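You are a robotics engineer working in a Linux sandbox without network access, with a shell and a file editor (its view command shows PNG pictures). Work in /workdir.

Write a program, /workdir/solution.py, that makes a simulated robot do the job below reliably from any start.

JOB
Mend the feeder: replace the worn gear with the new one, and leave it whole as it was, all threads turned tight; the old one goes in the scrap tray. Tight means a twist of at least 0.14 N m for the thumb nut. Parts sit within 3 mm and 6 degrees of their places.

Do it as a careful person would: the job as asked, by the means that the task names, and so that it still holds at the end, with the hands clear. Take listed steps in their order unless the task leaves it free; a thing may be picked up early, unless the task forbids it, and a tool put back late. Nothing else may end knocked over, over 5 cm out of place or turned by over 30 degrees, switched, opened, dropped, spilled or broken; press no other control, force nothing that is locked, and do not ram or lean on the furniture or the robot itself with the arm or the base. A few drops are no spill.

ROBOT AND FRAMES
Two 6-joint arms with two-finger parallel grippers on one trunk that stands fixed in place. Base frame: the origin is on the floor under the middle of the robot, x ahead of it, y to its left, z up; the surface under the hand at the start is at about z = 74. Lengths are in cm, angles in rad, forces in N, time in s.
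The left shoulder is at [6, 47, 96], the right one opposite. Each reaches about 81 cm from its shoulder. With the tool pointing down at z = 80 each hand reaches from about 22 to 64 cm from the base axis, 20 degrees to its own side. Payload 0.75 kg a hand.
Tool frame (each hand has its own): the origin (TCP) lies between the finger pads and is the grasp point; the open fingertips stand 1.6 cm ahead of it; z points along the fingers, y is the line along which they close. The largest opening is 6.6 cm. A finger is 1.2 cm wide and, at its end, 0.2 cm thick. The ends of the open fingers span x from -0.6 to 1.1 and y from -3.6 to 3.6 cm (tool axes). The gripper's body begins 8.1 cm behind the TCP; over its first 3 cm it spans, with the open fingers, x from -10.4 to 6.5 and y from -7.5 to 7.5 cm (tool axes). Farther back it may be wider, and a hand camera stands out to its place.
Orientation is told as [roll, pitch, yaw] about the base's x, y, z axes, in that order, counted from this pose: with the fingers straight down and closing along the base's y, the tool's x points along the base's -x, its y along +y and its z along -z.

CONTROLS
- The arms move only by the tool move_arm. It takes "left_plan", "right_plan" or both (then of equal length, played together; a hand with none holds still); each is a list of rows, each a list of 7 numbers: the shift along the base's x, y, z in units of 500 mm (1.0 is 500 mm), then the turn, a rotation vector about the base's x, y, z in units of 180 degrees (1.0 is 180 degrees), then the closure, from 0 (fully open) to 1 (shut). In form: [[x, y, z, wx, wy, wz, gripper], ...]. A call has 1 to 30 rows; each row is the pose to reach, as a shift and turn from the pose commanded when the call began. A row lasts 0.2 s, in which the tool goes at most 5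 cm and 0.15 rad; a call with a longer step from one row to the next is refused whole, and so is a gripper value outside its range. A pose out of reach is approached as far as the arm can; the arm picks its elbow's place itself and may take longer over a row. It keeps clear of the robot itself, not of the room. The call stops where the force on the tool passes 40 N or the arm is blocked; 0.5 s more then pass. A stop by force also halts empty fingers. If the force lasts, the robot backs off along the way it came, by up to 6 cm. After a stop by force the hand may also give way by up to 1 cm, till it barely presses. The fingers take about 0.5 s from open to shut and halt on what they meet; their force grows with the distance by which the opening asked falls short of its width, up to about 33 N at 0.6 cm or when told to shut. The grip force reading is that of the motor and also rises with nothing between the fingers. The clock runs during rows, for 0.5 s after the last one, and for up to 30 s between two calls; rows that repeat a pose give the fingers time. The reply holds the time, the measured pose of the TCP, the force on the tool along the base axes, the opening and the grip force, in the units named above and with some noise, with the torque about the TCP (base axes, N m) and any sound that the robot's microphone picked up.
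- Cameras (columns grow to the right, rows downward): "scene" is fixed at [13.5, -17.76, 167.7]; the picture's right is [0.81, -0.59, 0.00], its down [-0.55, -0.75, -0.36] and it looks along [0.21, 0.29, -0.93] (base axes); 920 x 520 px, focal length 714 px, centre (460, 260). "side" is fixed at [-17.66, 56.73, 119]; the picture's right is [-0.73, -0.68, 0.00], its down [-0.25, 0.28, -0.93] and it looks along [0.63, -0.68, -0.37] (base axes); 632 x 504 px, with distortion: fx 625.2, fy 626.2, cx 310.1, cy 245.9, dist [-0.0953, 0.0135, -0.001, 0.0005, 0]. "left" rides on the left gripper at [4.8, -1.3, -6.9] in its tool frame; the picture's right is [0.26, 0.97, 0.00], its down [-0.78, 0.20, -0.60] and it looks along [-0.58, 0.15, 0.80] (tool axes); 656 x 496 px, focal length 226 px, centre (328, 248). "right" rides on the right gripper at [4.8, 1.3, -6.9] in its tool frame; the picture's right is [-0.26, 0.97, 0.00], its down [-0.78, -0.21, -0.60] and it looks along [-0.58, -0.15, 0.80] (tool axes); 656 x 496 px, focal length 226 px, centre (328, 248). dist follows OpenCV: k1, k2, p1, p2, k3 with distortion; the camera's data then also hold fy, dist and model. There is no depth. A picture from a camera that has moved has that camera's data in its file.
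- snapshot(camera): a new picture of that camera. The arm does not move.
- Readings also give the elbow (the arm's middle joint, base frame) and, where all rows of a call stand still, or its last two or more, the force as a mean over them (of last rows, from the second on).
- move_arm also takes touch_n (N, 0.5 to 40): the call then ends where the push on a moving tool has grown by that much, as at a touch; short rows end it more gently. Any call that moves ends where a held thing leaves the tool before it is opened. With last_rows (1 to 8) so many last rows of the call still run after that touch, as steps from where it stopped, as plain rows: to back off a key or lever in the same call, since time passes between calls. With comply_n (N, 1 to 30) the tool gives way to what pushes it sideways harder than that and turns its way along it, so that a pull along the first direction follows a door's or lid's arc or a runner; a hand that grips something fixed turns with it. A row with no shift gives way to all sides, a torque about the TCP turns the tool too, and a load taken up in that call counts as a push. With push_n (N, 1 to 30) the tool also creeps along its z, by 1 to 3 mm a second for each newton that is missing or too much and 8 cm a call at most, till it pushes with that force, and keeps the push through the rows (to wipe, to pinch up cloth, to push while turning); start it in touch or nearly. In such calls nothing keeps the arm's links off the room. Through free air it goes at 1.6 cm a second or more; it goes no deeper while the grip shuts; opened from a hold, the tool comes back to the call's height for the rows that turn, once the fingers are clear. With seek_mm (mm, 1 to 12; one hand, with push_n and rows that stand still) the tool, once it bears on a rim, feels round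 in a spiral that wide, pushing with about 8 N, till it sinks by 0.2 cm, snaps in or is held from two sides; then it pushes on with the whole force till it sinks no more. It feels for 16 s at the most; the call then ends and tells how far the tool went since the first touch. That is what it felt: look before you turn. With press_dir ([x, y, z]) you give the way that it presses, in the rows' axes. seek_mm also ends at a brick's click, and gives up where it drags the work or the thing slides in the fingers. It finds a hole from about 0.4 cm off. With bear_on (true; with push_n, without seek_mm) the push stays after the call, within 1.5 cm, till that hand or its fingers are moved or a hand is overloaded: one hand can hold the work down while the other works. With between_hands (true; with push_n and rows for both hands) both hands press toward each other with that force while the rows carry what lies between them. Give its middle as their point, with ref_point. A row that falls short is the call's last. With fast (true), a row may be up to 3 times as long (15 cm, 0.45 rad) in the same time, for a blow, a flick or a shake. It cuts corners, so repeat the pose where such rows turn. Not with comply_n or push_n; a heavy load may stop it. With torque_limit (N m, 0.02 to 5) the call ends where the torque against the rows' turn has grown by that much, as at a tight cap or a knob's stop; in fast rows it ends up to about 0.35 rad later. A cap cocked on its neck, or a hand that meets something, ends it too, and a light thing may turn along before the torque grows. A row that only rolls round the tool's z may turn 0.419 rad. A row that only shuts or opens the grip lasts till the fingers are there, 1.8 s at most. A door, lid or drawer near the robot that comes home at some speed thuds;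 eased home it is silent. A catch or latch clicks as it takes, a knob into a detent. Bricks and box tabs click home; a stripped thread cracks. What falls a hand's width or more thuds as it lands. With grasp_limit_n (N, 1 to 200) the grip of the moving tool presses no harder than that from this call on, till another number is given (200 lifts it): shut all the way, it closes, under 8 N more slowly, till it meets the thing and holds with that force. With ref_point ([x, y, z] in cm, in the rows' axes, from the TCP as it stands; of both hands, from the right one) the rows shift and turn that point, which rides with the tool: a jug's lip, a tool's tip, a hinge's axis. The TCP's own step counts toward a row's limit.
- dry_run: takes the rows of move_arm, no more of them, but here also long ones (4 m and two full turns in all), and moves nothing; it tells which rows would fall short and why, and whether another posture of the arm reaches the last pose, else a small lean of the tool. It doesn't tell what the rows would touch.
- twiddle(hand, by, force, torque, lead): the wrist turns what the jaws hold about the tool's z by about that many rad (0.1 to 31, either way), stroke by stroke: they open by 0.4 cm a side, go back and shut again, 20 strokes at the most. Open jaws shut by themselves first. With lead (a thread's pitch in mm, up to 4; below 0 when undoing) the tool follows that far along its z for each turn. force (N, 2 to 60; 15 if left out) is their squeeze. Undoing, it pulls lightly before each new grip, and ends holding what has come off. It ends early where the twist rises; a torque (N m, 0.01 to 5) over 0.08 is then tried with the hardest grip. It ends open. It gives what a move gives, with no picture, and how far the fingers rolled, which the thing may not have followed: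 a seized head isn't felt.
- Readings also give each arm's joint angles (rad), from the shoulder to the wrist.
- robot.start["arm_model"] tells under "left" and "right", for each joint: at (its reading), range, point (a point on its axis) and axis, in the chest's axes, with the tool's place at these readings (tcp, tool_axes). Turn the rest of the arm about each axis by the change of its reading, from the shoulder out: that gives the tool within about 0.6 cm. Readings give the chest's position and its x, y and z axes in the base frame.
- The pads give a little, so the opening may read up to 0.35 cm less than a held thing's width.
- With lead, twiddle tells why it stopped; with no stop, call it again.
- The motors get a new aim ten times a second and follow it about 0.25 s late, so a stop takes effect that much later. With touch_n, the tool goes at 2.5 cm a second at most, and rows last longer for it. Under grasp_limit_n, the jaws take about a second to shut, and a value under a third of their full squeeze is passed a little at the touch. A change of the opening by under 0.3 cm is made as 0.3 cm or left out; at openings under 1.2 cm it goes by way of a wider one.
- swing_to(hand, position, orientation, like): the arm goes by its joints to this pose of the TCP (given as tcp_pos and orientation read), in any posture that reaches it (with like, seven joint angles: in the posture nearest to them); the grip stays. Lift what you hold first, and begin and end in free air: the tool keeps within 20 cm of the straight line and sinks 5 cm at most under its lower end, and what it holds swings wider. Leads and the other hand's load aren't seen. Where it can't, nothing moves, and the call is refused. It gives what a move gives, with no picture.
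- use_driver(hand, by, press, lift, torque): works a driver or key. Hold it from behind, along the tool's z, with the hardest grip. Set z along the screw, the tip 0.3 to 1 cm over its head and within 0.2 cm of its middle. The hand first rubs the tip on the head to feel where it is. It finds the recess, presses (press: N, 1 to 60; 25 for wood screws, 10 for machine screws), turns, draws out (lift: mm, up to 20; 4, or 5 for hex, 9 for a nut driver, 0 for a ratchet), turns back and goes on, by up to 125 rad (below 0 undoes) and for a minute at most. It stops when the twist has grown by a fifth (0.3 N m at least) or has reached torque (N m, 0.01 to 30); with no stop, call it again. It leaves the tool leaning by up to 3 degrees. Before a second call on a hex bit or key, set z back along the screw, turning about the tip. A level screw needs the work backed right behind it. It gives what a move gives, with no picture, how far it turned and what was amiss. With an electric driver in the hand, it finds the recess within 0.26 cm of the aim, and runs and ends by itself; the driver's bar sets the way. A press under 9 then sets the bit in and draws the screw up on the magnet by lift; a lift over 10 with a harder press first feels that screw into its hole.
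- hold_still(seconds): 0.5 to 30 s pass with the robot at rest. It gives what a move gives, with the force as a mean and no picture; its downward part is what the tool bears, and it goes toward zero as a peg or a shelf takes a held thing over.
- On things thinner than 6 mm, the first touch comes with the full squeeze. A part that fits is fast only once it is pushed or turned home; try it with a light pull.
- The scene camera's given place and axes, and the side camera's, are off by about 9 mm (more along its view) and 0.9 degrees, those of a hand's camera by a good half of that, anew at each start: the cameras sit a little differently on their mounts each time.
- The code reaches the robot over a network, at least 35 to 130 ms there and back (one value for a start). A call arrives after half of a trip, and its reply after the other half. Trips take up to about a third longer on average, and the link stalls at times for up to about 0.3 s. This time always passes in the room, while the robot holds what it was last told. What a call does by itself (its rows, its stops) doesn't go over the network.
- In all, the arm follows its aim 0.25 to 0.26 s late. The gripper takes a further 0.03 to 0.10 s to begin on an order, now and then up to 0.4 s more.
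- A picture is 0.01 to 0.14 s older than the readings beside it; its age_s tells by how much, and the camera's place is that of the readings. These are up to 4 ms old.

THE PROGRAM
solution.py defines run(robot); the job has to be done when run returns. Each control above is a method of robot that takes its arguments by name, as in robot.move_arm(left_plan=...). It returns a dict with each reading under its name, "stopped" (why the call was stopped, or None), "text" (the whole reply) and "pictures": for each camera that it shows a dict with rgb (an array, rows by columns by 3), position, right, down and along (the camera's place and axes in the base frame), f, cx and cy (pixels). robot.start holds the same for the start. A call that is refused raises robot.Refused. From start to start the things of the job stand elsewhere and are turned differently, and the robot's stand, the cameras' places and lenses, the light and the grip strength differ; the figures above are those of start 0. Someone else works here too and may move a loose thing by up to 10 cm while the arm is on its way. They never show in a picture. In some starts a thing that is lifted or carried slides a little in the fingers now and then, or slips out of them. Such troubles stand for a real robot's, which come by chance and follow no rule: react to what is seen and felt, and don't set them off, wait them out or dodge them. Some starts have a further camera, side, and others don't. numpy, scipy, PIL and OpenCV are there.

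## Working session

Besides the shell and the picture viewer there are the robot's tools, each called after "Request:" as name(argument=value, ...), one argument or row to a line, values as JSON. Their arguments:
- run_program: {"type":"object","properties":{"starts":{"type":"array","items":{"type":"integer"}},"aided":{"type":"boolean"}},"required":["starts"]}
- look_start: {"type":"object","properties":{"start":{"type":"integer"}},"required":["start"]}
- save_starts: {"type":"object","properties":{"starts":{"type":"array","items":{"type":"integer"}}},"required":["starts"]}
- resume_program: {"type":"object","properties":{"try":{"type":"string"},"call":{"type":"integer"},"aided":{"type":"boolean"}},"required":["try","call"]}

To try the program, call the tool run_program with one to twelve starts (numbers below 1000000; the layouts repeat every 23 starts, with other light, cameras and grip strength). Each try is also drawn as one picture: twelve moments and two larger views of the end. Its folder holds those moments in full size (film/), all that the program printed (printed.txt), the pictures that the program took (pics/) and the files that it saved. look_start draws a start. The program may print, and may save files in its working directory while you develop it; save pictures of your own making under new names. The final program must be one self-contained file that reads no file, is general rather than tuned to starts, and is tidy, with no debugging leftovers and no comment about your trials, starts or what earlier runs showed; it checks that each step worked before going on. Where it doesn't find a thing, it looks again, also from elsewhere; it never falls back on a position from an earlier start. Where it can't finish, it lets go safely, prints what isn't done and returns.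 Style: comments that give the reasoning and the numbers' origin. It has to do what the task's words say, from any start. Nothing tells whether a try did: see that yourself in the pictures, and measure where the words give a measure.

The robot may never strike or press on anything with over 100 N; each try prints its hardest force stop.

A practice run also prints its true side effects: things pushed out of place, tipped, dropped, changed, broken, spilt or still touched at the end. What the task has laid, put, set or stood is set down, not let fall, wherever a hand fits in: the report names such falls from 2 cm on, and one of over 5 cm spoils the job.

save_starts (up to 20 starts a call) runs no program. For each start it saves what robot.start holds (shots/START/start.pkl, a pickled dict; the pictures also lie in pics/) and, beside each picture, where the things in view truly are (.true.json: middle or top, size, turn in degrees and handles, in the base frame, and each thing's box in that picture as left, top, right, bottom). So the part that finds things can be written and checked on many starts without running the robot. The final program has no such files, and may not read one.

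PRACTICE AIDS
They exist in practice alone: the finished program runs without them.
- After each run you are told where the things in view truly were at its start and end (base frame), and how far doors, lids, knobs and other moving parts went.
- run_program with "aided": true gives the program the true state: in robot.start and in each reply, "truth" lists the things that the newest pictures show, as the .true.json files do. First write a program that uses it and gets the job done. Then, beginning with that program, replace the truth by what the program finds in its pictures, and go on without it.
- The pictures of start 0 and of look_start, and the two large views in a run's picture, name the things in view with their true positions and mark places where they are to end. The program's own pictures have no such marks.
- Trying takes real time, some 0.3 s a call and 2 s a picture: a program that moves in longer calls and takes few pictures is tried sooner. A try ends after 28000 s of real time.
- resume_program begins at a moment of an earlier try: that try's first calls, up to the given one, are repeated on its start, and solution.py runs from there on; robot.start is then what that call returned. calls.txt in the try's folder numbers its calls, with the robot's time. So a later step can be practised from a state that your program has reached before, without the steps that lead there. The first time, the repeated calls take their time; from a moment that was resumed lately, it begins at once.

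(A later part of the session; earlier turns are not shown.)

```bash
cd /workdir && cat src/40_hand.py
```

```text
# ---------------------------------------------------------------- a hand

class Mishap(Exception):
    """A step has not worked, but may when it is begun afresh."""


class Trouble(Exception):
    """The job can't be finished."""


# Command minus reading, per joint (rad): its mean under the arm's own weight, and the friction's
# dead band to either side of that, as they read when the arm steps to and fro in free air.
SAG = np.array([0.0, -0.023, -0.010, 0.0, 0.0, 0.0])
PLAY = np.array([0.004, 0.016, 0.008, 0.002, 0.003, 0.007])
WRIST = 20.0        # from the TCP back to the wrist's centre
EASY_REACH = 59.3   # from the shoulder to the wrist's centre; the straight arm has 60.5
STRAIGHT = 0.45     # least reading of the elbow, which is straight at 0.21
TRUNK = 26.0        # a low, upright tool is free beyond this x; the robot's guard of its trunk begins at 21 to 25
CARRY = 11.4        # height of fingertips or a part's foot on the way: the whole feeder is 10 high
STROKE = 2.85       # the wrist rolls this far to either side of its middle
OPENING = 6.7       # opening per unit of closure, with the pads just touching at closure 0.99
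ROW_UNITS = np.repeat([50, np.pi], 3)


class Hand:
    """An arm with its gripper and camera, steered by where the tool truly is.

    The readings are off by joint zero errors, and the camera by its mount. Those are estimated
    (a Kalman filter) from every picture that shows the feeder or the fingers. The state is:
    6 joint offsets, the mount's twist in the tool frame, and a shift of the arm's base.
    """

    def __init__(self, robot, side):
        self.robot, self.side, self.sign = robot, side, 1 if side == 'left' else -1
        model, chest = robot.start['arm_model'][side], np.array(robot.start['chest position'])
        self.joints = [j for j, axis in enumerate(model['axis']) if any(axis)]
        self.zero = np.array(model['at'])[self.joints]
        self.limits = np.array(model['range'])[self.joints] + [0.06, -0.06]
        self.limits[2, 0] = STRAIGHT
        self.axes = [unit(model['axis'][j]) for j in self.joints]
        self.pivots = [chest + model['point'][j] for j in self.joints]
        self.home = Pose(chest + model['tcp'], Rotation.from_matrix(np.array(model['tool_axes']).T).as_matrix())
        self.shoulder = self.pivots[1]
        # The left camera's right, down and along in the tool frame; the right camera is its mirror image.
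        axes = np.array([[0.2562, 0.9666, 0], [-0.7755, 0.2055, -0.597], [-0.577, 0.153, 0.8023]])
        axes[[0, 1, 2], [0, 1, 1]] *= self.sign
        self.given_mount = Pose([4.8, -1.3 * self.sign, -6.9], Rotation.from_matrix(axes.T).as_matrix())
        self.forget()
        self.closure, self.heard, self.calibrated = 0.0, set(), False
        self.held = self.grip = self.held_width = None
        self.q = np.array(robot.start[side + '_joint angles'])[self.joints]
        self.take(robot.start)
        self.command = self.q + SAG / 2
        # A picture's data give the read pose too, but for a fixed offset.
        seen = View(robot.start['pictures'][side]).pose @ self.given_mount.inv()
        self.picture_offset = self.chain(self.q)[0].minus(seen)

    # ---- kinematics

    def chain(self, q):
        """The tool's pose at these joint angles, and its twist per joint."""
        pose, axes, pivots = Pose(), [], []
        for axis, pivot, angle in zip(self.axes, self.pivots, q - self.zero):
            axes.append(pose.R @ axis)
            pivots.append(pose @ pivot)
            R = turn(axis * angle)
            pose = pose @ Pose(pivot - R @ pivot, R)
        pose = pose @ self.home
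        return pose, np.r_[np.cross(axes, pose.p - np.array(pivots)).T, np.transpose(axes)]

    def solve(self, pose, q, limits):
        """Joint angles for a pose. At a joint's limit the place goes first and the tool leans."""
        scale = np.array([1, 1, 1, 1.5, 1.5, 1.5])
        low, high = limits.T
        for _ in range(40):
            at, jacobian = self.chain(q)
            miss, jacobian = scale * pose.minus(at), scale[:, None] * jacobian
            free = np.ones(6, bool)
            for _ in range(2):
                J = jacobian * free
                step = np.linalg.solve(J.T @ J + 1e-3 * np.eye(6), J.T @ miss)
                free &= ~(((q <= low) & (step < 0)) | ((q >= high) & (step > 0)))
            last, q = q, np.clip(q + step * min(1, 0.3 / (np.abs(step).max() + 1e-9)), low, high)
            if np.abs(q - last).max() < 2e-5:
                break
        return q

    def true_pose(self, q, error=None):
        error = self.error if error is None else error
        return self.chain(q + error[:6])[0].shifted(error[12:])

    def angles_for(self, pose, q=None, elbow=np.inf):
        """The readings at which the tool truly has this pose, with the elbow moved by so much at most."""
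        q, limits = self.q if q is None else q, np.r_[self.limits[:5], [[-np.inf, np.inf]]]
        limits[2] = np.clip(limits[2], q[2] - elbow, q[2] + elbow)
        q = self.solve(pose.shifted(-self.error[12:]), q + self.error[:6], limits + self.error[:6, None])
        q = q - self.error[:6]
        return np.r_[q[:5], np.clip(wrap(q[5]), *self.limits[5])]

    def leaned(self, pose):
        """The pose, leaned about the fingertips till the wrist is within easy reach, and that lean."""
        shoulder = self.shoulder + self.error[12:]
        axis = unit(np.cross(UP, shoulder - pose.p))
        for lean in np.arange(60) * DEG:
            tool = pose.turned(turn(axis * lean), [0, 0, TIP])
            if length(tool @ [0, 0, -WRIST] - shoulder) < EASY_REACH:
                break
        return tool, lean

    def attains(self, pose):
        """Whether the wrist's joints allow this pose."""
        q = self.angles_for(pose)
        return abs(q[5]) < STROKE and length(self.true_pose(q).minus(pose)[3:]) < 3 * DEG

    def near_trunk(self, pose):
        read = self.chain(self.angles_for(pose))[0]
        return min(read.p[0], (read @ [0, 0, -WRIST])[0] + 4) < TRUNK

    def reaches(self, pose):
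        return self.leaned(pose)[1] == 0 and self.attains(pose) and not self.near_trunk(pose)

    def allowed(self, pose):
        """Whether the robot would let the tool come down to this pose. Near the trunk a dry run tells."""
        if not self.near_trunk(pose):
            return True
        origin, above = self.chain(self.command)[0], self.angles_for(pose.shifted(UP * CARRY))
        way = [*np.linspace(self.command, above, 9)[1:], self.angles_for(pose, above)]
        rows = [np.r_[self.chain(q)[0].minus(origin) / ROW_UNITS, self.closure].tolist() for q in way]
        text = self.robot.dry_run(**{self.side + '_plan': rows})['text']
        LOG('DRY', pose.p, 'yaw', pose.yaw / DEG, 'lean', 180 - pose.tilt / DEG, text[:200])  #dbg
        return "robot's body" not in text

    def way_to(self, places):
        """How far places are from the shoulder, seen from above."""
        return np.linalg.norm((places - self.shoulder - self.error[12:])[..., :2], axis=-1)

    def lean_at(self, place):
        return self.leaned(pointing_down(place + UP * (TIP + 1)))[1]

    def camera(self, error=None):
        error = self.error if error is None else error
        return self.true_pose(self.q, error) @ self.given_mount.plus(error[6:12])

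    @property
    def pose(self):
        return self.true_pose(self.q)

    @property
    def point(self):
        """The point of the tool that is steered: the foot of what it holds upright, or else between the fingertips."""
        return self.grip.p if self.held and not self.holds_fallen else np.array([0, 0, TIP])

    @property
    def holds_fallen(self):
        return self.grip.tilt < 150 * DEG

    def height_at(self, pose):
        return (pose @ self.point)[2] - BENCH

    @property
    def height(self):
        return self.height_at(self.pose)

    # ---- readings and their errors

    def forget(self):
        """Before any picture, the errors are only known by their told size."""
        joints, mount, base = np.array([2.5, 1, 1, 3, 3, 3]) * DEG, [0.7] * 3 + [0.4 * DEG] * 3, [1.5, 1.5, 0.4]
        self.error, self.doubt = np.zeros(15), np.diag(np.r_[joints, mount, base] ** 2)

    def widened(self, shift):
        """The doubt of the errors, were the arm also off by about this shift and each joint by 0.3 degrees."""
        return self.doubt + np.diag(np.square([0.3 * DEG] * 6 + [0] * 6 + shift))

    def take(self, reply):
        """Note a reply. The joint readings are coarse; the TCP's reading gives finer angles."""
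        def read(name):
            return reply[f'{self.side}_{name}']
        R = Rotation.from_euler('xyz', read('orientation')).as_matrix() @ TOOL_DOWN
        self.moved_to(self.refined(Pose(read('tcp_pos'), R), np.array(read('joint angles'))[self.joints]))
        self.width, self.stopped = read('width'), reply['stopped']
        self.force = np.array(reply.get(self.side + '_mean force', read('wrist_force')))
        self.twist = -np.array(read('wrist_torque')) @ R[:, 2]      # against turning clockwise
        for line in reply['text'].splitlines():
            if line.startswith('heard'):
                self.heard.update(re.findall('[a-z]+', line))
        self.reply = reply  #dbg
        NOTE(self, reply)  #dbg

    @property
    def bearing(self):
        """The upward force on the tool as the shoulder alone tells it; the elbow's friction drops out."""
        arm = self.chain(self.q)[0] @ [0, 0, -WRIST] - self.shoulder
        return self.force[2] - arm[2] * (self.force[:2] @ arm[:2]) / (arm[:2] @ arm[:2])

    def refined(self, pose, q):
        """Joint angles that suit a pose, read to 0.01 cm and 1 mrad, and these angles, read to 4 mrad."""
        at, jacobian = self.chain(q)
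        J = jacobian / np.r_[[0.01] * 3, [0.001] * 3][:, None]
        miss = pose.minus(at) / np.r_[[0.01] * 3, [0.001] * 3]
        return q + np.linalg.solve(J.T @ J + np.eye(6) / 0.004 ** 2, J.T @ miss)

    def moved_to(self, q):
        """The links bend differently in another posture, so old pictures count for less there."""
        way = length(self.chain(q)[0].p - self.chain(self.q)[0].p) + 3 * abs(q[5] - self.q[5])
        drift = np.r_[np.array([0.01, 0.015, 0.015, 0.03, 0.03, 0.02]) * DEG, np.zeros(6), [0.004] * 3]
        self.doubt = self.doubt + np.diag(drift ** 2) * way
        self.q = q

    def sensitivity(self, measure):
        now = measure(self.error)
        return np.array([measure(self.error + e).minus(now) for e in 1e-4 * np.eye(15)]).T / 1e-4

    def learn(self, measure, fit, floor):
        """Correct the errors so that measure(errors), a pose, comes to what a fit has found."""
        H = self.sensitivity(measure)
        noise = np.linalg.inv(fit.weight + 1e-6 * np.eye(6)) + np.diag(np.square(floor))
        gain = self.doubt @ H.T @ np.linalg.inv(H @ self.doubt @ H.T + noise)
        self.error = self.error + gain @ fit.pose.minus(measure(self.error))
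        self.doubt = (np.eye(15) - gain @ H) @ self.doubt
        self.doubt = (self.doubt + self.doubt.T) / 2

    def look(self):
        view = View(self.robot.snapshot(camera=self.side)['pictures'][self.side])
        self.moved_to(self.refined((view.pose @ self.given_mount.inv()).plus(self.picture_offset), self.q))
        view.pose = self.camera()
        return view

    def in_the_way(self):
        """What rides with the hand and hides things from its camera."""
        riders = [(fingers(self.width), self.pose)]
        return riders + ([(MODEL[self.held], self.pose @ self.grip)] if self.held else [])

    def see_fingers(self, view, within=np.inf):
        """Find the camera's mount from the fingers. False if they don't show, or not that near where they should.

        The camera may sit 1 cm to a side, which makes about 25 px, and several times as far along its view.
        """
        model, tool, camera = fingers(self.width), self.pose, view.pose

        def fitted(depth):
            start = search(view, model, [tool.shifted(camera.R[:, 2] * depth)], (), 50)[0]
            start = Pose(start @ [0, 0, TIP] - tool.R[:, 2] * TIP, tool.R)
            return Fit(view, model, start, tool, [0.7] * 3 + [0.4 * DEG] * 3, reaches=(6, 4, 3, 2, 1.5))

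        fit = max(map(fitted, np.linspace(-3.2, 3.2, 17)), key=attrgetter('share'))
        LOG('fingers', self.side, fit.share, fit.count, fit.pose.minus(tool))  #dbg
        if fit.share < 0.7 or length(fit.pose.p - tool.p) > within:
            return False
        self.learn(lambda e: camera @ self.given_mount.plus(e[6:12]).inv(), fit, [0.02] * 3 + [0.2 * DEG] * 3)
        view.pose = self.camera()
        return True

    def see_fixed(self, view, model, place, others=()):
        """Correct the errors from the feeder, whose place is known. It is sought within twice their deviation."""
        camera, others = view.pose, list(others) + self.in_the_way()

        def shown(error):
            return camera @ self.camera(error).inv() @ place

        def sought(doubt):
            H = self.sensitivity(shown)
            spread = 4 * H @ doubt @ H.T + np.diag(np.square([0.1] * 3 + [0.5 * DEG] * 3))
            scale = view.f / length(place.p - camera.p)
            reach = int(np.clip(scale * np.sqrt(np.trace(spread[:3, :3])), 6, 60))
            starts = [place]
            if reach > 15:      # so far off, the outline's size, turn and parallax differ too
                middle = Pose(place.p + 5 * UP)
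                starts = [middle @ Pose(unit(middle.p - camera.p) * d, turn(UP * a * DEG)) @ middle.inv() @ place
                          for a in (-7, -3.5, 0, 3.5, 7) for d in (-1, 0, 1)]
                starts += [place.shifted(0.9 * way.R[0]) for way in turns(360, 45)]
            start = search(view, model, starts, others, reach)[0]
            self.reach = reach  #dbg
            return Fit(view, model, start, place, spread, others, (6, 5, 4, 3, 2, 1.5) if reach > 15 else (3, 2, 1.5))

        fit = sought(self.doubt)
        # From right over the feeder, 0.85 or more of its outline fits. If less does, the errors were learnt wrongly.
        if fit.share < 0.8 and length((self.pose.p - place.p)[:2]) < 6:
            doubt = self.widened([0.7] * 3)
            wider = sought(doubt)
            LOG('WIDER', fit.share, wider.share)  #dbg
            if wider.share > 0.85:
                fit, self.doubt = wider, doubt
        LOG('fixed', self.side, self.reach, fit.share, fit.count, (fit.pose @ [0, 0, 8] - place @ [0, 0, 8]), fit.pose.minus(place)[3:] / DEG)  #dbg
        if fit.share < 0.6 or fit.count < 50:
            return False
        self.learn(shown, fit, [0.01] * 3 + [0.1 * DEG] * 3)
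        view.pose = self.camera()
        return True

    def see_held(self, view, others):
        """Find how the held part sits. The pads fix it along y; it may have slid or tipped between them."""
        tool, model, others = self.pose, MODEL[self.held], list(others) + [(fingers(self.width), self.pose)]
        expected, axes = tool @ self.grip, np.kron(np.eye(2), tool.R)
        tipping = dict(cover=5, new=3).get(self.held, 1.5) * DEG     # the tilt of the other parts hardly shows
        spinning = 5 * DEG if self.held == 'nut' else 1 * DEG
        spread = axes @ np.diag(np.square([0.4, 0.04, 0.25, 1 * DEG, tipping, spinning])) @ axes.T
        fit = fit_part(view, self.held, [expected], expected, spread, others)
        start = search(view, model, [expected.shifted(tool.R[:, 2] * d) for d in (-0.4, 0, 0.4, 0.8)], others, 14)[0]
        moved = fit_part(view, self.held, [start], expected, spread, others)
        LOG('held', self.held, fit.share, fit.count, (tool.inv() @ fit.pose).minus(self.grip) / np.repeat([1, DEG], 3), '|', moved.share, moved.count, (tool.inv() @ moved.pose).minus(self.grip) / np.repeat([1, DEG], 3))  #dbg
        fit = moved if moved.share > fit.share + 0.02 else fit
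        if fit.share > 0.45:
            self.grip = tool.inv() @ fit.pose

    # ---- motion

    def ended(self, reply):
        """Note how a move has ended. False if it was stopped, which also moves the command to where the arm is."""
        self.take(reply)
        if self.stopped:
            self.command = self.q.copy()
        if self.held and ('left the tool' in (self.stopped or '') or self.width < 0.6 * self.held_width):
            lost, self.held = self.held, None
            raise Mishap(f'the {PARTS[lost].title} slipped out of the fingers')
        return not self.stopped

    def play(self, rows, **options):
        return self.ended(self.robot.move_arm(**{self.side + '_plan': rows}, **options))

    def send(self, commands):
        """Play joint commands as rows, with more put between them to keep under a row's 5 cm and 0.15 rad."""
        waypoints = [self.chain(self.command)[0]]
        for command in commands:
            last = waypoints[-1]
            twist = self.chain(command)[0].minus(last)
            n = max(1, int(np.ceil(max(length(twist[:3]) / 4.5, length(twist[3:]) / 0.14))))
            waypoints += [last.plus(twist * (i + 1) / n) for i in range(n)]
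        for i in range(0, len(waypoints) - 1, 30):
            origin, part = waypoints[i], waypoints[i + 1:i + 31]
            if not self.play([np.r_[pose.minus(origin) / ROW_UNITS, self.closure].tolist() for pose in part]):
                return False
        self.command = np.array(commands[-1])
        return True

    def swing(self, q):
        """Go to these joint angles. Rows only shift the command; after this it is known exactly."""
        like = np.zeros(7)
        like[self.joints] = q
        pose = self.chain(q)[0]
        angles = Rotation.from_matrix(pose.R @ TOOL_DOWN).as_euler('xyz')
        reply = self.robot.swing_to(hand=self.side, position=pose.p.tolist(), orientation=angles.tolist(),
                                    like=like.tolist())
        self.command = q
        return self.ended(reply)

    def travel(self, *poses):
        """Go through free air along straight lines, to within a few millimetres."""
        q, steps = self.q, []
        for pose in poses:
            start, end = q, self.angles_for(pose, q)
            a, b = self.true_pose(start).p, self.true_pose(end).p
            n = max(2, int(np.ceil(max(length(b - a) / 3, np.abs(end - start).max() / 0.12))))
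            for share in np.arange(1, n + 1) / n:
                between = start + (end - start) * share
                before, q = q, self.angles_for(Pose(a + (b - a) * share, self.true_pose(between).R), between)
                steps.append(q + SAG + 0.6 * np.clip((q - before) / 0.003, -1, 1) * PLAY)
        if not self.send(steps + steps[-1:]):
            raise Mishap(f'the {self.side} arm was stopped on its way')

    def step(self, goal, rise):
        """Rise by so much (sink, if below 0) while the steered point is brought over its place in `goal`.

        The wrist has the least friction, so it takes out the last 0.15 cm, and the lean that this
        leaves is put up with to 1 degree. Errors are taken out by 0.6 per step, as joints slip in
        jerks. Where the base or the shoulder has to turn round, its command skips the dead band.
        A nearly straight elbow is kept almost still, since for each millimetre of reach it moves the
        hand up or down by seven. Rows would bend it all the same, so the joints are then told directly.
        """
        now, point = self.pose, self.point
        aim = self.true_pose(self.angles_for(goal.shifted(UP * (self.height + rise - self.height_at(goal)))))
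        miss, spin = 0.6 * (goal @ point - now @ point)[:2], 0.6 * aim.minus(now)[3:]
        coarse = beyond(miss, 0.6 * 0.15)
        R = turn(np.r_[beyond(spin[:2], 0.6 * DEG), beyond(spin[2:], 0.15 * DEG)])
        elbow = np.interp(self.q[2], [0.55, 0.8, 1.2], [0.002, 0.012, 0.1])
        way = self.angles_for(now.turned(R, point).shifted(np.r_[coarse, rise]), elbow=elbow) - self.q
        wrist = self.chain(self.q + self.error[:6])[1][:, 3:5]
        lever = wrist[:3] + np.cross(wrist[3:].T, now.R @ point).T
        way[3:5] += np.linalg.solve(lever[:2], miss - coarse)
        wish = [np.sign(way[0]) * (abs(way[0]) > 0.0007), -np.sign(rise), 0, 0, 0, 0]
        lacking = SAG + 0.6 * PLAY * wish - (self.command - self.q)
        slack = np.where(lacking * wish > 0, lacking, 0)
        rows = max(1, int(abs(rise) / 0.3))
        commands = [self.command + slack + way * (i + 1) / rows for i in range(rows)]
        done = self.swing(commands[-1]) if self.q[2] < 0.6 else self.send(commands)
        STATE(self, '   step', goal)  #dbg
        # The shoulder pushes with 0.6 N for each mrad of lead. With far less, the robot has held the rows back.
        if (self.command - self.q)[1] > 0.02 + 0.002 * max(self.bearing, 0):
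            LOG('NOTE held back')  #dbg
            self.relax()
            return False
        return done

    def slide(self, goal, pace=0.3, limit=7.0, until=None):
        """Go straight up or down to a pose. False if more than `limit` N resist; free air reads up to 5."""
        way = np.sign(self.height_at(goal) - self.height)
        for _ in range(60):
            rest = way * (self.height_at(goal) - self.height)
            if rest < 0.1 or until in self.heard:
                return True
            if not self.step(goal, way * min(rest, pace)) or -way * self.bearing > limit:
                break
        return False

    def rise(self, by, limit=12.0):
        return self.slide(self.pose.shifted(UP * by), 0.45, limit)

    def settle(self, goal, within=0.07):
        """Take out what is left of the error. Near full stretch a step may overshoot by 0.6 cm in height.

        Where the height is good, a slight sinking keeps the shoulder's friction one way.
        """
        for attempt in range(12):
            miss = goal @ self.point - self.pose @ self.point
            level = abs(miss[2]) < 0.17 + 0.01 * attempt
            if level and length(miss[:2]) < within + 0.01 * attempt or self.bearing > 8:
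                return
            self.step(goal, -0.02 if level else 0.7 * miss[2])

    def feel(self, wide):
        """Let the robot feel round for the hole in a spiral so many mm wide, and push the load down into it."""
        down = self.chain(self.angles_for(self.pose.shifted(-UP)))[0].p - self.chain(self.q)[0].p
        self.play([[0] * 6 + [self.closure]] * 2, push_n=10, seek_mm=wide, press_dir=unit(down).tolist())
        STATE(self, 'felt')  #dbg
        self.relax()

    def relax(self):
        """Put every joint's command in the middle of its dead band: the tool then pushes nowhere."""
        self.swing(self.q + SAG)

    def set_opening(self, width):
        self.closure = float(np.clip(0.99 - width / OPENING, 0, 1))
        self.send([self.command] * 2)

    def roll(self, angle):
        """Turn the last joint alone, in rows of under 0.419 rad; more than 0 is anticlockwise from above."""
        calls = int(np.ceil(abs(angle) / 3))
        for _ in range(calls):
            part = self.sign * angle / calls
            n, axis = int(np.ceil(abs(part) / 0.4)), self.chain(self.command)[1][3:, 5]
            rows = [[0, 0, 0, *(axis * part * (i + 1) / n / np.pi), self.closure] for i in range(n)]
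            if not self.play(rows):
                raise Mishap(f'the {self.side} wrist was stopped')
            self.command = self.command + [0, 0, 0, 0, 0, part]

    @property
    def rolled(self):
        return self.sign * self.q[5]
```

```bash
cd /workdir && sed -n 1,420p src/50_job.py
```

```text
# ---------------------------------------------------------------- the job

PAD = 0.25          # the middle of the pads' ends lies this far along the tool's x
TEETH = 1.94        # what the fingers read on a gear's teeth
LEAN = 38 * DEG     # leaned so far, the gripper's body is 1.5 cm over the bench
ASKEW = 10 * DEG    # a part that is so far off the fingers' axis would jam on its pin
PITCH = 0.08        # of the nut's thread
ASKED = 0.14        # N m on the nut
TIGHT = 0.21        # what it is turned to, as readings scatter by 0.03


def title(name):
    return PARTS[name].title if name in PARTS else 'scrap tray'


class Job:
    """Knows where everything is, and moves the parts one at a time.

    Places count from the feeder as the scene camera first shows it; each hand learns its own
    errors against that. A part is in `mounted`, in `loose`, in a hand, or else has to be sought.
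    """

    def __init__(self, robot):
        _J['job'] = self; robot = SPY(robot)  #dbg
        self.robot = robot
        self.hands = [Hand(robot, 'left'), Hand(robot, 'right')]
        self.active = None
        self.mounted, self.loose = ['worn', 'cover', 'nut', 'wheel'], {}
        self.last_seen, self.laid_with = {}, {}
        self.laid_for = {}      # the hands that are to take a part from where it has been laid
        self.tried = []         # the tool's poses in the tries to take the part that is now wanted
        self.blocked = []       # where a part could not be laid
        self.upset = None       # the thing with which a step has just gone wrong
        self.tight = self.snapped = False
        self.thread = 0.0       # how far the nut has been undone, rad
        self.twists = []        # what the wrist has read in running it down

    # ---- what is where

    def feeder_model(self, sharp=('cover',)):
        return FRAME + [Solid(piece.stuff, piece.points + PARTS[name].seat, piece.sharp and name in sharp)
                        for name in self.mounted for piece in solids(MODEL[name])]

    def bodies(self, but=None):
        """Everything on the bench as (model, pose)."""
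        bodies = [(FRAME, self.feeder)] + [(MODEL[name], self.seat(name)) for name in self.mounted if name != but]
        return bodies + [(MODEL[name], pose) for name, pose in self.loose.items() if name != but]

    def seat(self, name, height=None):
        x, y, z = PARTS[name].seat
        return self.feeder @ Pose([x, y, z if height is None else height])

    def forget(self, name):
        self.loose.pop(name, None)
        self.laid_for.pop(name, None)
        if name in self.mounted:
            self.mounted.remove(name)

    def survey(self):
        """A scene picture with both arms out of the way."""
        self.use(None)
        view = View(self.robot.snapshot(camera='scene')['pictures']['scene'])
        self.bench = Bench(view)
        KEEP('scene', view)  #dbg
        return view

    def find_feeder(self):
        """Look for the feeder with the scene camera, then with each hand's from over its half of the bench."""
        model = self.feeder_model(sharp=('cover', 'wheel'))
        for hand in (None, None, *self.hands):
            view = self.first_view = self.survey()
            self.first_bench, self.active, others = self.bench, hand, ()
            if hand:
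                hand.travel(pointing_down([42, 8 * hand.sign, BENCH + 26]))
                view, others = hand.look(), hand.in_the_way()
                KEEP('feeder', view, hand)  #dbg
            found = scan(view, self.bench, model, turns(360, 15), others)
            merit, pose = max(found, key=itemgetter(0), default=(0, None))
            LOG('feeder', merit, pose and pose.p, pose and pose.yaw / DEG)  #dbg
            if merit > 0.55:    # the feeder scores 0.7 or more, other things under 0.4
                self.feeder = upright([*pose.p[:2], BENCH], pose.yaw)
                self.homes = dict(feeder=(self.feeder.p, 11))       # places with a radius: see may_hold
                self.last_seen = dict(tray=self.feeder.p, new=self.feeder.p)
                return
        raise Trouble('the feeder is not to be seen')

    def may_hold(self, place):
        """Whether a thing of the job can be here: not amid what else stood on the bench at first."""
        near = [length((place - known)[:2]) < reach for known, reach in self.homes.values()]
        return len(near) < 3 or any(near) or self.first_bench.room[self.first_bench.cell(place)] > 0.5

    def shade_fits(self, view, name, pose):
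        pixel = view.project(pose @ middle_of(MODEL[name]) + 0.4 * UP)
        shade = np.median(tint(cv2.getRectSubPix(view.smooth, (9, 9), tuple(pixel)))[..., 2]) - self.bench.colour[2]
        darkest, brightest = SHADES.get(name, (-np.inf, np.inf))
        return darkest < shade < brightest

    def shows(self, view, name):
        """Whether a scene picture has a loose thing at its place: it matches by over 0.65, bare bench by under 0.45."""
        outline = Outline(view, MODEL[name], self.loose[name], self.bodies(but=name), fine=False)
        return outline.match(view, 4).max() > 0.55 and self.shade_fits(view, name, self.loose[name])

    def missing(self, view):
        """The loose things that a scene picture doesn't show at their places. They will have to be sought."""
        gone = [name for name in self.loose if not self.shows(view, name)]
        LOG('gone', gone)  #dbg
        for name in gone:
            self.forget(name)
        return gone

    def tried_at(self, place):
        return [tool for tool in self.tried if length((tool @ [0, 0, TIP] - place)[:2]) < 1.8]

    def against(self, name, place):
        """What speaks against a thing's being at a place, in the units of a merit.

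        It may be far from where it last was, have been sought there in vain, or be another round part that is missed.
        """
        ways = {other: length((place - last)[:2]) for other, last in self.last_seen.items() if other not in self.loose}
        rival = name in SHADES and any(ways.get(other, np.inf) < 2.5 for other in SHADES if other != name)
        return np.interp(ways[name], [0, 20, 60], [0, 0.08, 1]) + 0.15 * len(self.tried_at(place)) + 0.2 * rival

    def sight(self, name, view, others, earlier=None):
        """Take the likeliest place of a thing in a view.

        What was not there in an earlier scene picture is likelier, and may be lying on its side.
        """
        rests = turns(dict(tray=90, cover=180).get(name, 1), 10)
        found = scan(view, self.bench, MODEL[name], rests, others)
        if earlier:
            rests += [resting(name, np.pi / 2, rest.yaw) for rest in turns(360, 30) if name in FALLEN]
            fresh = scan(view.changed_since(earlier), self.bench, MODEL[name], rests, others)
            found += [(merit + 0.15, pose) for merit, pose in fresh]
            found = [(merit, pose) for merit, pose in found if self.shade_fits(view, name, pose)]
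        found = [(merit - self.against(name, pose.p), pose) for merit, pose in found if self.may_hold(pose.p)]
        merit, pose = max(found, key=itemgetter(0), default=(0, None))
        LOG('sight', name, [f'{m:.2f} {(p.p - self.feeder.p)[:2]}' for m, p in sorted(found, key=lambda e: -e[0])[:5]])  #dbg
        if merit < 0.45:    # a doubtful place is worth the close look that comes before any grasp
            return False
        pose = upright([*(pose @ middle_of(MODEL[name]))[:2], BENCH], pose.yaw)
        # A part with no bare bench round it lies in the dish or the tray.
        around = pose @ (2.5 * np.array([rest.R[0] for rest in turns(360, 30)]))
        if name != 'tray' and self.bench.bare[self.bench.cell(around)].mean() < 0.2:
            pose = Pose(view.onto_level(pose.p, BENCH + FLOOR), pose.R)
        self.loose[name] = pose
        if name in ('tray', 'new'):
            self.homes.setdefault(name, (pose.p, 7))
        self.last_seen[name] = pose.p
        TRUTH(name, pose)  #dbg
        return True

    def seek(self, name):
        """Look for a thing with the scene camera, then with a hand's from three sides of its last place.

        A falling part may have knocked others away. Those are sought first, lest they be taken for it.
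        """
        view = self.survey()
        if self.missing(view) or self.sight(name, view, self.bodies(), self.first_view):
            return
        last = self.last_seen[name]
        hand = self.choose(last, self.worker, 6 * DEG)
        self.use(hand)
        hand.set_opening(OPENING)
        for yaw in np.array([0, -90, 90]) * DEG:
            above = pointing_down([*last[:2], BENCH + 19], yaw) @ Pose([3, 0, 0])
            self.approach(hand, hand.leaned(above)[0], 0)
            if self.sight(name, self.see(hand), self.bodies() + hand.in_the_way()):
                return
        failure = Mishap if self.tried else Trouble     # places that were given up get another chance
        self.tried = []
        raise failure(f'the {title(name)} is not to be seen')

    def see(self, hand):
        """A hand picture, from which the hand's errors and the sit of its load are brought up to date."""
        view = hand.look()
        hand.see_fixed(view, self.feeder_model(), self.feeder, [(MODEL[name], at) for name, at in self.loose.items()])
        if hand.held:
            hand.see_held(view, self.bodies())
            TRUTH(hand.held, hand.pose @ hand.grip)  #dbg
        KEEP(CALLER(hand), view, hand)  #dbg
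        return view

    def spot(self, hand, view, name, reach):
        """Find a loose thing in a hand picture, near where it should be."""
        expected, others = self.loose.pop(name), self.bodies() + hand.in_the_way()
        pose, merit = make_out(view, name, expected, others, reach)
        LOG('spot', name, merit, 'tilt', pose.tilt / DEG, pose.p - self.feeder.p, 'moved', pose.p - expected.p)  #dbg
        TRUTH(name, pose)  #dbg
        if merit < THERE:
            raise Mishap(f'the {title(name)} is not where it was')
        self.loose[name], self.last_seen[name] = pose, pose.p

    def sits(self, hand, view, name, height):
        """How far a part is seen over this height on its pin; None if it isn't seen there."""
        place, others = self.seat(name, height), self.bodies(but=name) + hand.in_the_way()
        starts = [place.shifted(UP * dz) for dz in (0, 0.4, -0.4)]
        fit = fit_part(view, name, starts, place, [0.05, 0.05, 0.5, 0.02, 0.02, 0.08], others)
        LOG('sits', name, fit.merit, fit.count, fit.pose.p - place.p)  #dbg
        TRUTH(name, fit.pose)  #dbg
        return fit.pose.p[2] - place.p[2] if fit.merit > THERE else None

    # ---- getting about

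    def use(self, hand):
        """Only one arm is over the work at a time; the other waits at its own side, out of the scene picture."""
        if self.active not in (None, hand):
            rest = self.active
            rest.travel(rest.pose.shifted(UP * max(0, CARRY + 6 - rest.height)), self.parked(rest))
            rest.swing(rest.command)
        self.active = hand
        if hand and not hand.calibrated:
            self.calibrate(hand)

    @staticmethod
    def parked(hand):
        return pointing_down([28, 45 * hand.sign, 100])

    def calibrate(self, hand):
        """Look at the fingers and the feeder from well above, then closer.

        A dark thing behind a fingertip can pass for a piece of it, so pictures at two openings have to agree.
        """
        for back, aside, height in ((6, 0, 18), (9, 4, 20), (5, -3, 16), (10, 0, 24)):
            hand.set_opening(OPENING)
            hand.travel(pointing_down(self.feeder.p + [-back, aside * hand.sign, height]))
            view = hand.look()
            known = hand.see_fingers(view) and hand.see_fixed(view, self.feeder_model(), self.feeder)
            KEEP('calib', view, hand)  #dbg
            hand.set_opening(3.0)
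            if known and hand.see_fingers(hand.look(), within=0.15):
                hand.travel(pointing_down(self.feeder.p + [-4, 0, CARRY + TIP + 0.5]))
                view = hand.look()
                hand.calibrated = hand.see_fixed(view, self.feeder_model(), self.feeder)
                KEEP('calib', view, hand)  #dbg
                if hand.calibrated:
                    return
            hand.forget()
        raise Trouble(f'the {hand.side} camera does not show the feeder')

    def approach(self, hand, tool, height):
        """Go over everything to a pose, but stay so far above it."""
        def aloft(pose):
            return pose.shifted(UP * max(0, CARRY - hand.height_at(pose)))
        hand.travel(aloft(hand.pose), aloft(tool), tool.shifted(UP * height))

    def clearance(self, tool, opening, but=None):
        """The least gap round the gripper. What else shows on the bench is taken to be 3 cm high."""
        own = gripper_points(opening)
        points, body = tool @ own, tool @ own[own[:, 2] < -5]
        high = body[:, 2] - BENCH
        gaps = [self.bench.gap(points), high.min(), np.maximum(high - 3, self.bench.room[self.bench.cell(body)]).min()]
        return min(gaps + [piece.gap(pose.inv() @ points) for model, pose in self.bodies(but)
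                           for piece in solids(model) if piece.points[:, 2].max() > FLOOR])

    def stance(self, hand, tools, name, yaw, axis=UP):
        """The best of these tool poses, leaned as far as the reach asks, or away from the trunk.

        Room round the gripper counts most; then a tool along the part's axis, a lean that the pads
        can pivot with, and another side than in a try that failed; last the wished yaw. A part that is
        taken askew has to be laid down once more, which is only worth it with under 0.3 cm of room.
        """
        def room(tool):
            return self.clearance(tool, self.opening(name), but=name)

        def cost(tool):
            failed = sum(abs(wrap(tool.yaw - other.yaw)) < 50 * DEG for other in self.tried_at(tool @ [0, 0, TIP]))
            askew = np.interp(angle_between(axis, -tool.R[:, 2]), [0, ASKEW, 2 * ASKEW, np.pi], [0, 1.4, 7.2, 29.5])
            return (np.interp(room(tool), [-5, 0, 1.5], [260, 9, 0]) + 100 * (not hand.attains(tool))
                    + askew + 12 * abs(tool.R[2, 1]) + 3 * abs(axis @ tool.R[:, 1])
                    + 5 * failed + axis[2] ** 2 * abs(wrap(tool.yaw - yaw)))

        leans = (0, 12, 24) if hand.near_trunk(tools[0]) else (0,)      # each 6 degrees gain about 1 cm there
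        tools = [hand.leaned(tool.turned(turn([0, lean * DEG, 0]), [0, 0, TIP]))[0] for lean in leans for tool in tools]
        best = next(filter(hand.allowed, sorted(tools, key=cost)), None)
        if best is None:
            raise Mishap(f'the place for the {title(name)} is too near the trunk')
        LOG('stance', name, 'yaw', best.yaw / DEG, 'lean', 180 - best.tilt / DEG, 'to axis', angle_between(axis, -best.R[:, 2]) / DEG, 'room', room(best), 'cost', cost(best))  #dbg
        if not hand.held:
            self.tried.append(best)
        # The shapes are known to some millimetres only. As the hand feels its way down, each try may dare more.
        if room(best) < -0.3 * max(len(self.tried), 1):
            raise Mishap(f'there is no room for the gripper at the {title(name)}')
        return best

    def fallen(self, name):
        return name in self.loose and self.loose[name].tilt > 20 * DEG

    def opening(self, name):
        return PARTS[name].opening + 0.6 * self.fallen(name)

    @property
    def across(self):
        """The tool's yaw at the feeder: the fingers close across the cover, clear of the posts."""
        return self.feeder.yaw - np.pi / 2

    @staticmethod
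    def grasp(name, place, yaw, pad=PAD):
        return pointing_down(place + UP * (PARTS[name].tips + TIP), yaw) @ Pose([-pad, 0, 0])

    # ---- taking

    def close_on(self, hand, name, tool):
        """Go down round a part and shut the fingers. On a gear's teeth they are too low: it is taken by its hub."""
        if not hand.slide(tool) and hand.height > hand.height_at(tool) + 0.5:
            raise Mishap(f'the fingers came down on something at the {title(name)}')
        for higher in (0, 0.3):
            hand.settle(tool.shifted(UP * higher), 0.1)
            hand.set_opening(-1)
            STATE(hand, 'shut', tool)  #dbg
            if abs(hand.width - PARTS[name].width) < 0.3 or self.fallen(name) and hand.width > 1.2:
                return
            if name not in ('worn', 'new') or abs(hand.width - TEETH) > 0.2:
                break
            hand.set_opening(PARTS[name].opening)
        raise Mishap(f'the fingers have no proper hold of the {title(name)}')

    def hold(self, hand, name, place):
        """Note that the part has come into the hand; the pads have set it square between them.

        A round part has no turn of its own: it is given the one that it would have on the feeder.
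        """
        grip, middle = hand.pose.inv() @ place, middle_of(MODEL[name])
        axis = grip.R[:, 2] * ([1, 0, 1] if abs(grip.R[1, 2]) < 0.7 else [0, 1, 0])
        R = grip.R if name == 'cover' else TOOL_DOWN @ turn(UP * np.pi / 2)
        R = turn_onto(R[:, 2], axis) @ R
        hand.held, hand.grip, hand.held_width = name, Pose(grip @ middle * [1, 0, 1] - R @ middle, R), hand.width
        self.forget(name)
        self.last_seen.pop(name, None)
        self.tried = []

    def reach_for(self, hand, name, tool):
        """Come down to just over a mounted part, looking on the way."""
        hand.set_opening(PARTS[name].opening)
        self.approach(hand, tool, 3.2)
        hand.swing(hand.command)
        self.see(hand)
        hand.slide(tool.shifted(UP * 1.6), 0.5)
        self.see(hand)

    def take_off(self, hand, name):
        place = self.seat(name)
        if name == 'nut':
            self.unscrew(hand)
        else:
            tool = self.grasp(name, place.p, self.across)
            self.reach_for(hand, name, tool)
            self.close_on(hand, name, tool)
            self.hold(hand, name, place)
        # Push fits let go at up to 25 N; the arm stops at 40.
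        if not hand.rise(PARTS[name].entry + 0.8 - hand.height, limit=35):
            self.let_go(hand)
            self.mounted.append(name)
            raise Mishap(f'the {title(name)} does not come off')

    def grasps(self, name):
        """The ways to take a loose part. A fallen one is taken by its middle, across its axis or by its ends."""
        place, pads = self.loose[name], [PAD, 0, TIP]
        yaws = self.across + np.arange(24) * np.pi / 12
        if not self.fallen(name):
            yaws = place.yaw + np.array([-1, 1]) * np.pi / 2 if name == 'cover' else yaws
            tools = [self.grasp(name, place.p, yaw) for yaw in yaws]
            return [tool.turned(turn(tool.R[:, 1] * pitch * DEG), pads) for tool in tools for pitch in (0, -20, 20)]
        yaws = yaws if place.tilt > 170 * DEG else place.yaw + np.arange(4) * np.pi / 2
        middle, tools = place @ (middle_of(MODEL[name]) + 0.2 * UP), []
        for yaw in yaws:
            for pitch in np.linspace(-LEAN, LEAN, 9):
                tool = pointing_down(middle, yaw) @ Pose(R=turn([0, pitch, 0])) @ Pose([-PAD, 0, 0.45 - TIP])
                tips = (tool @ fingers(0)[0].points)[:, 2].min() - lowest(name, place)
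                tools.append(tool.shifted(UP * max(0.25 - tips, 0)))
        return tools

    def pick_up(self, hand, name):
        """Take a loose part, if possible just as it was laid down, so that it keeps its turn.

        It is looked at twice on the way down. If the plan doesn't suit how it lies, the hand stays empty for a new one.
        """
        place = self.loose[name]
        plan = self.stance(hand, self.grasps(name), name, self.laid_with.get(name, self.across), place.R[:, 2])
        hand.set_opening(self.opening(name))
        self.approach(hand, plan, 3.8)
        hand.swing(hand.command)
        for reach, height in ((45, 1.8), (15, 0)):
            self.spot(hand, self.see(hand), name, reach)
            tool = self.loose[name] @ place.inv() @ plan
            if angle_between(self.loose[name].R[:, 2], place.R[:, 2]) > 15 * DEG or not hand.allowed(tool):
                self.tried.pop()
                return
            if height:
                if length((tool.p - hand.pose.p)[:2]) > 1.0:
                    hand.travel(tool.shifted(UP * 3.5))
                hand.slide(tool.shifted(UP * height), 0.5)
        self.close_on(hand, name, tool)
        self.hold(hand, name, self.loose[name])
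        hand.rise(0.8)

    # ---- putting

    def let_go(self, hand):
        """Open where the hand is, and draw the fingers straight up off the part. Returns where that is left."""
        name, place = hand.held, hand.pose @ hand.grip
        hand.relax()
        hand.held = None
        hand.set_opening(PARTS[name].opening)
        STATE(hand, 'open')  #dbg
        hand.rise(1.2)
        hand.travel(hand.pose.shifted(UP * 2.2))
        return place

    def set_down(self, hand, tool):
        """Lower the load till the bench or the tray bears it."""
        name = hand.held
        hand.slide(tool.shifted(UP * 0.6), 0.5)
        if hand.slide(tool.shifted(-1.2 * UP)) or hand.height > hand.height_at(tool) + 0.7:
            self.blocked.append(tool @ hand.grip.p)
            raise Mishap(f'the {title(name)} did not meet the ground where it should')
        level = lowest(name, tool @ hand.grip)
        place = self.let_go(hand)
        self.loose[name] = upright([*(place @ middle_of(MODEL[name]))[:2], level], place.yaw)
```

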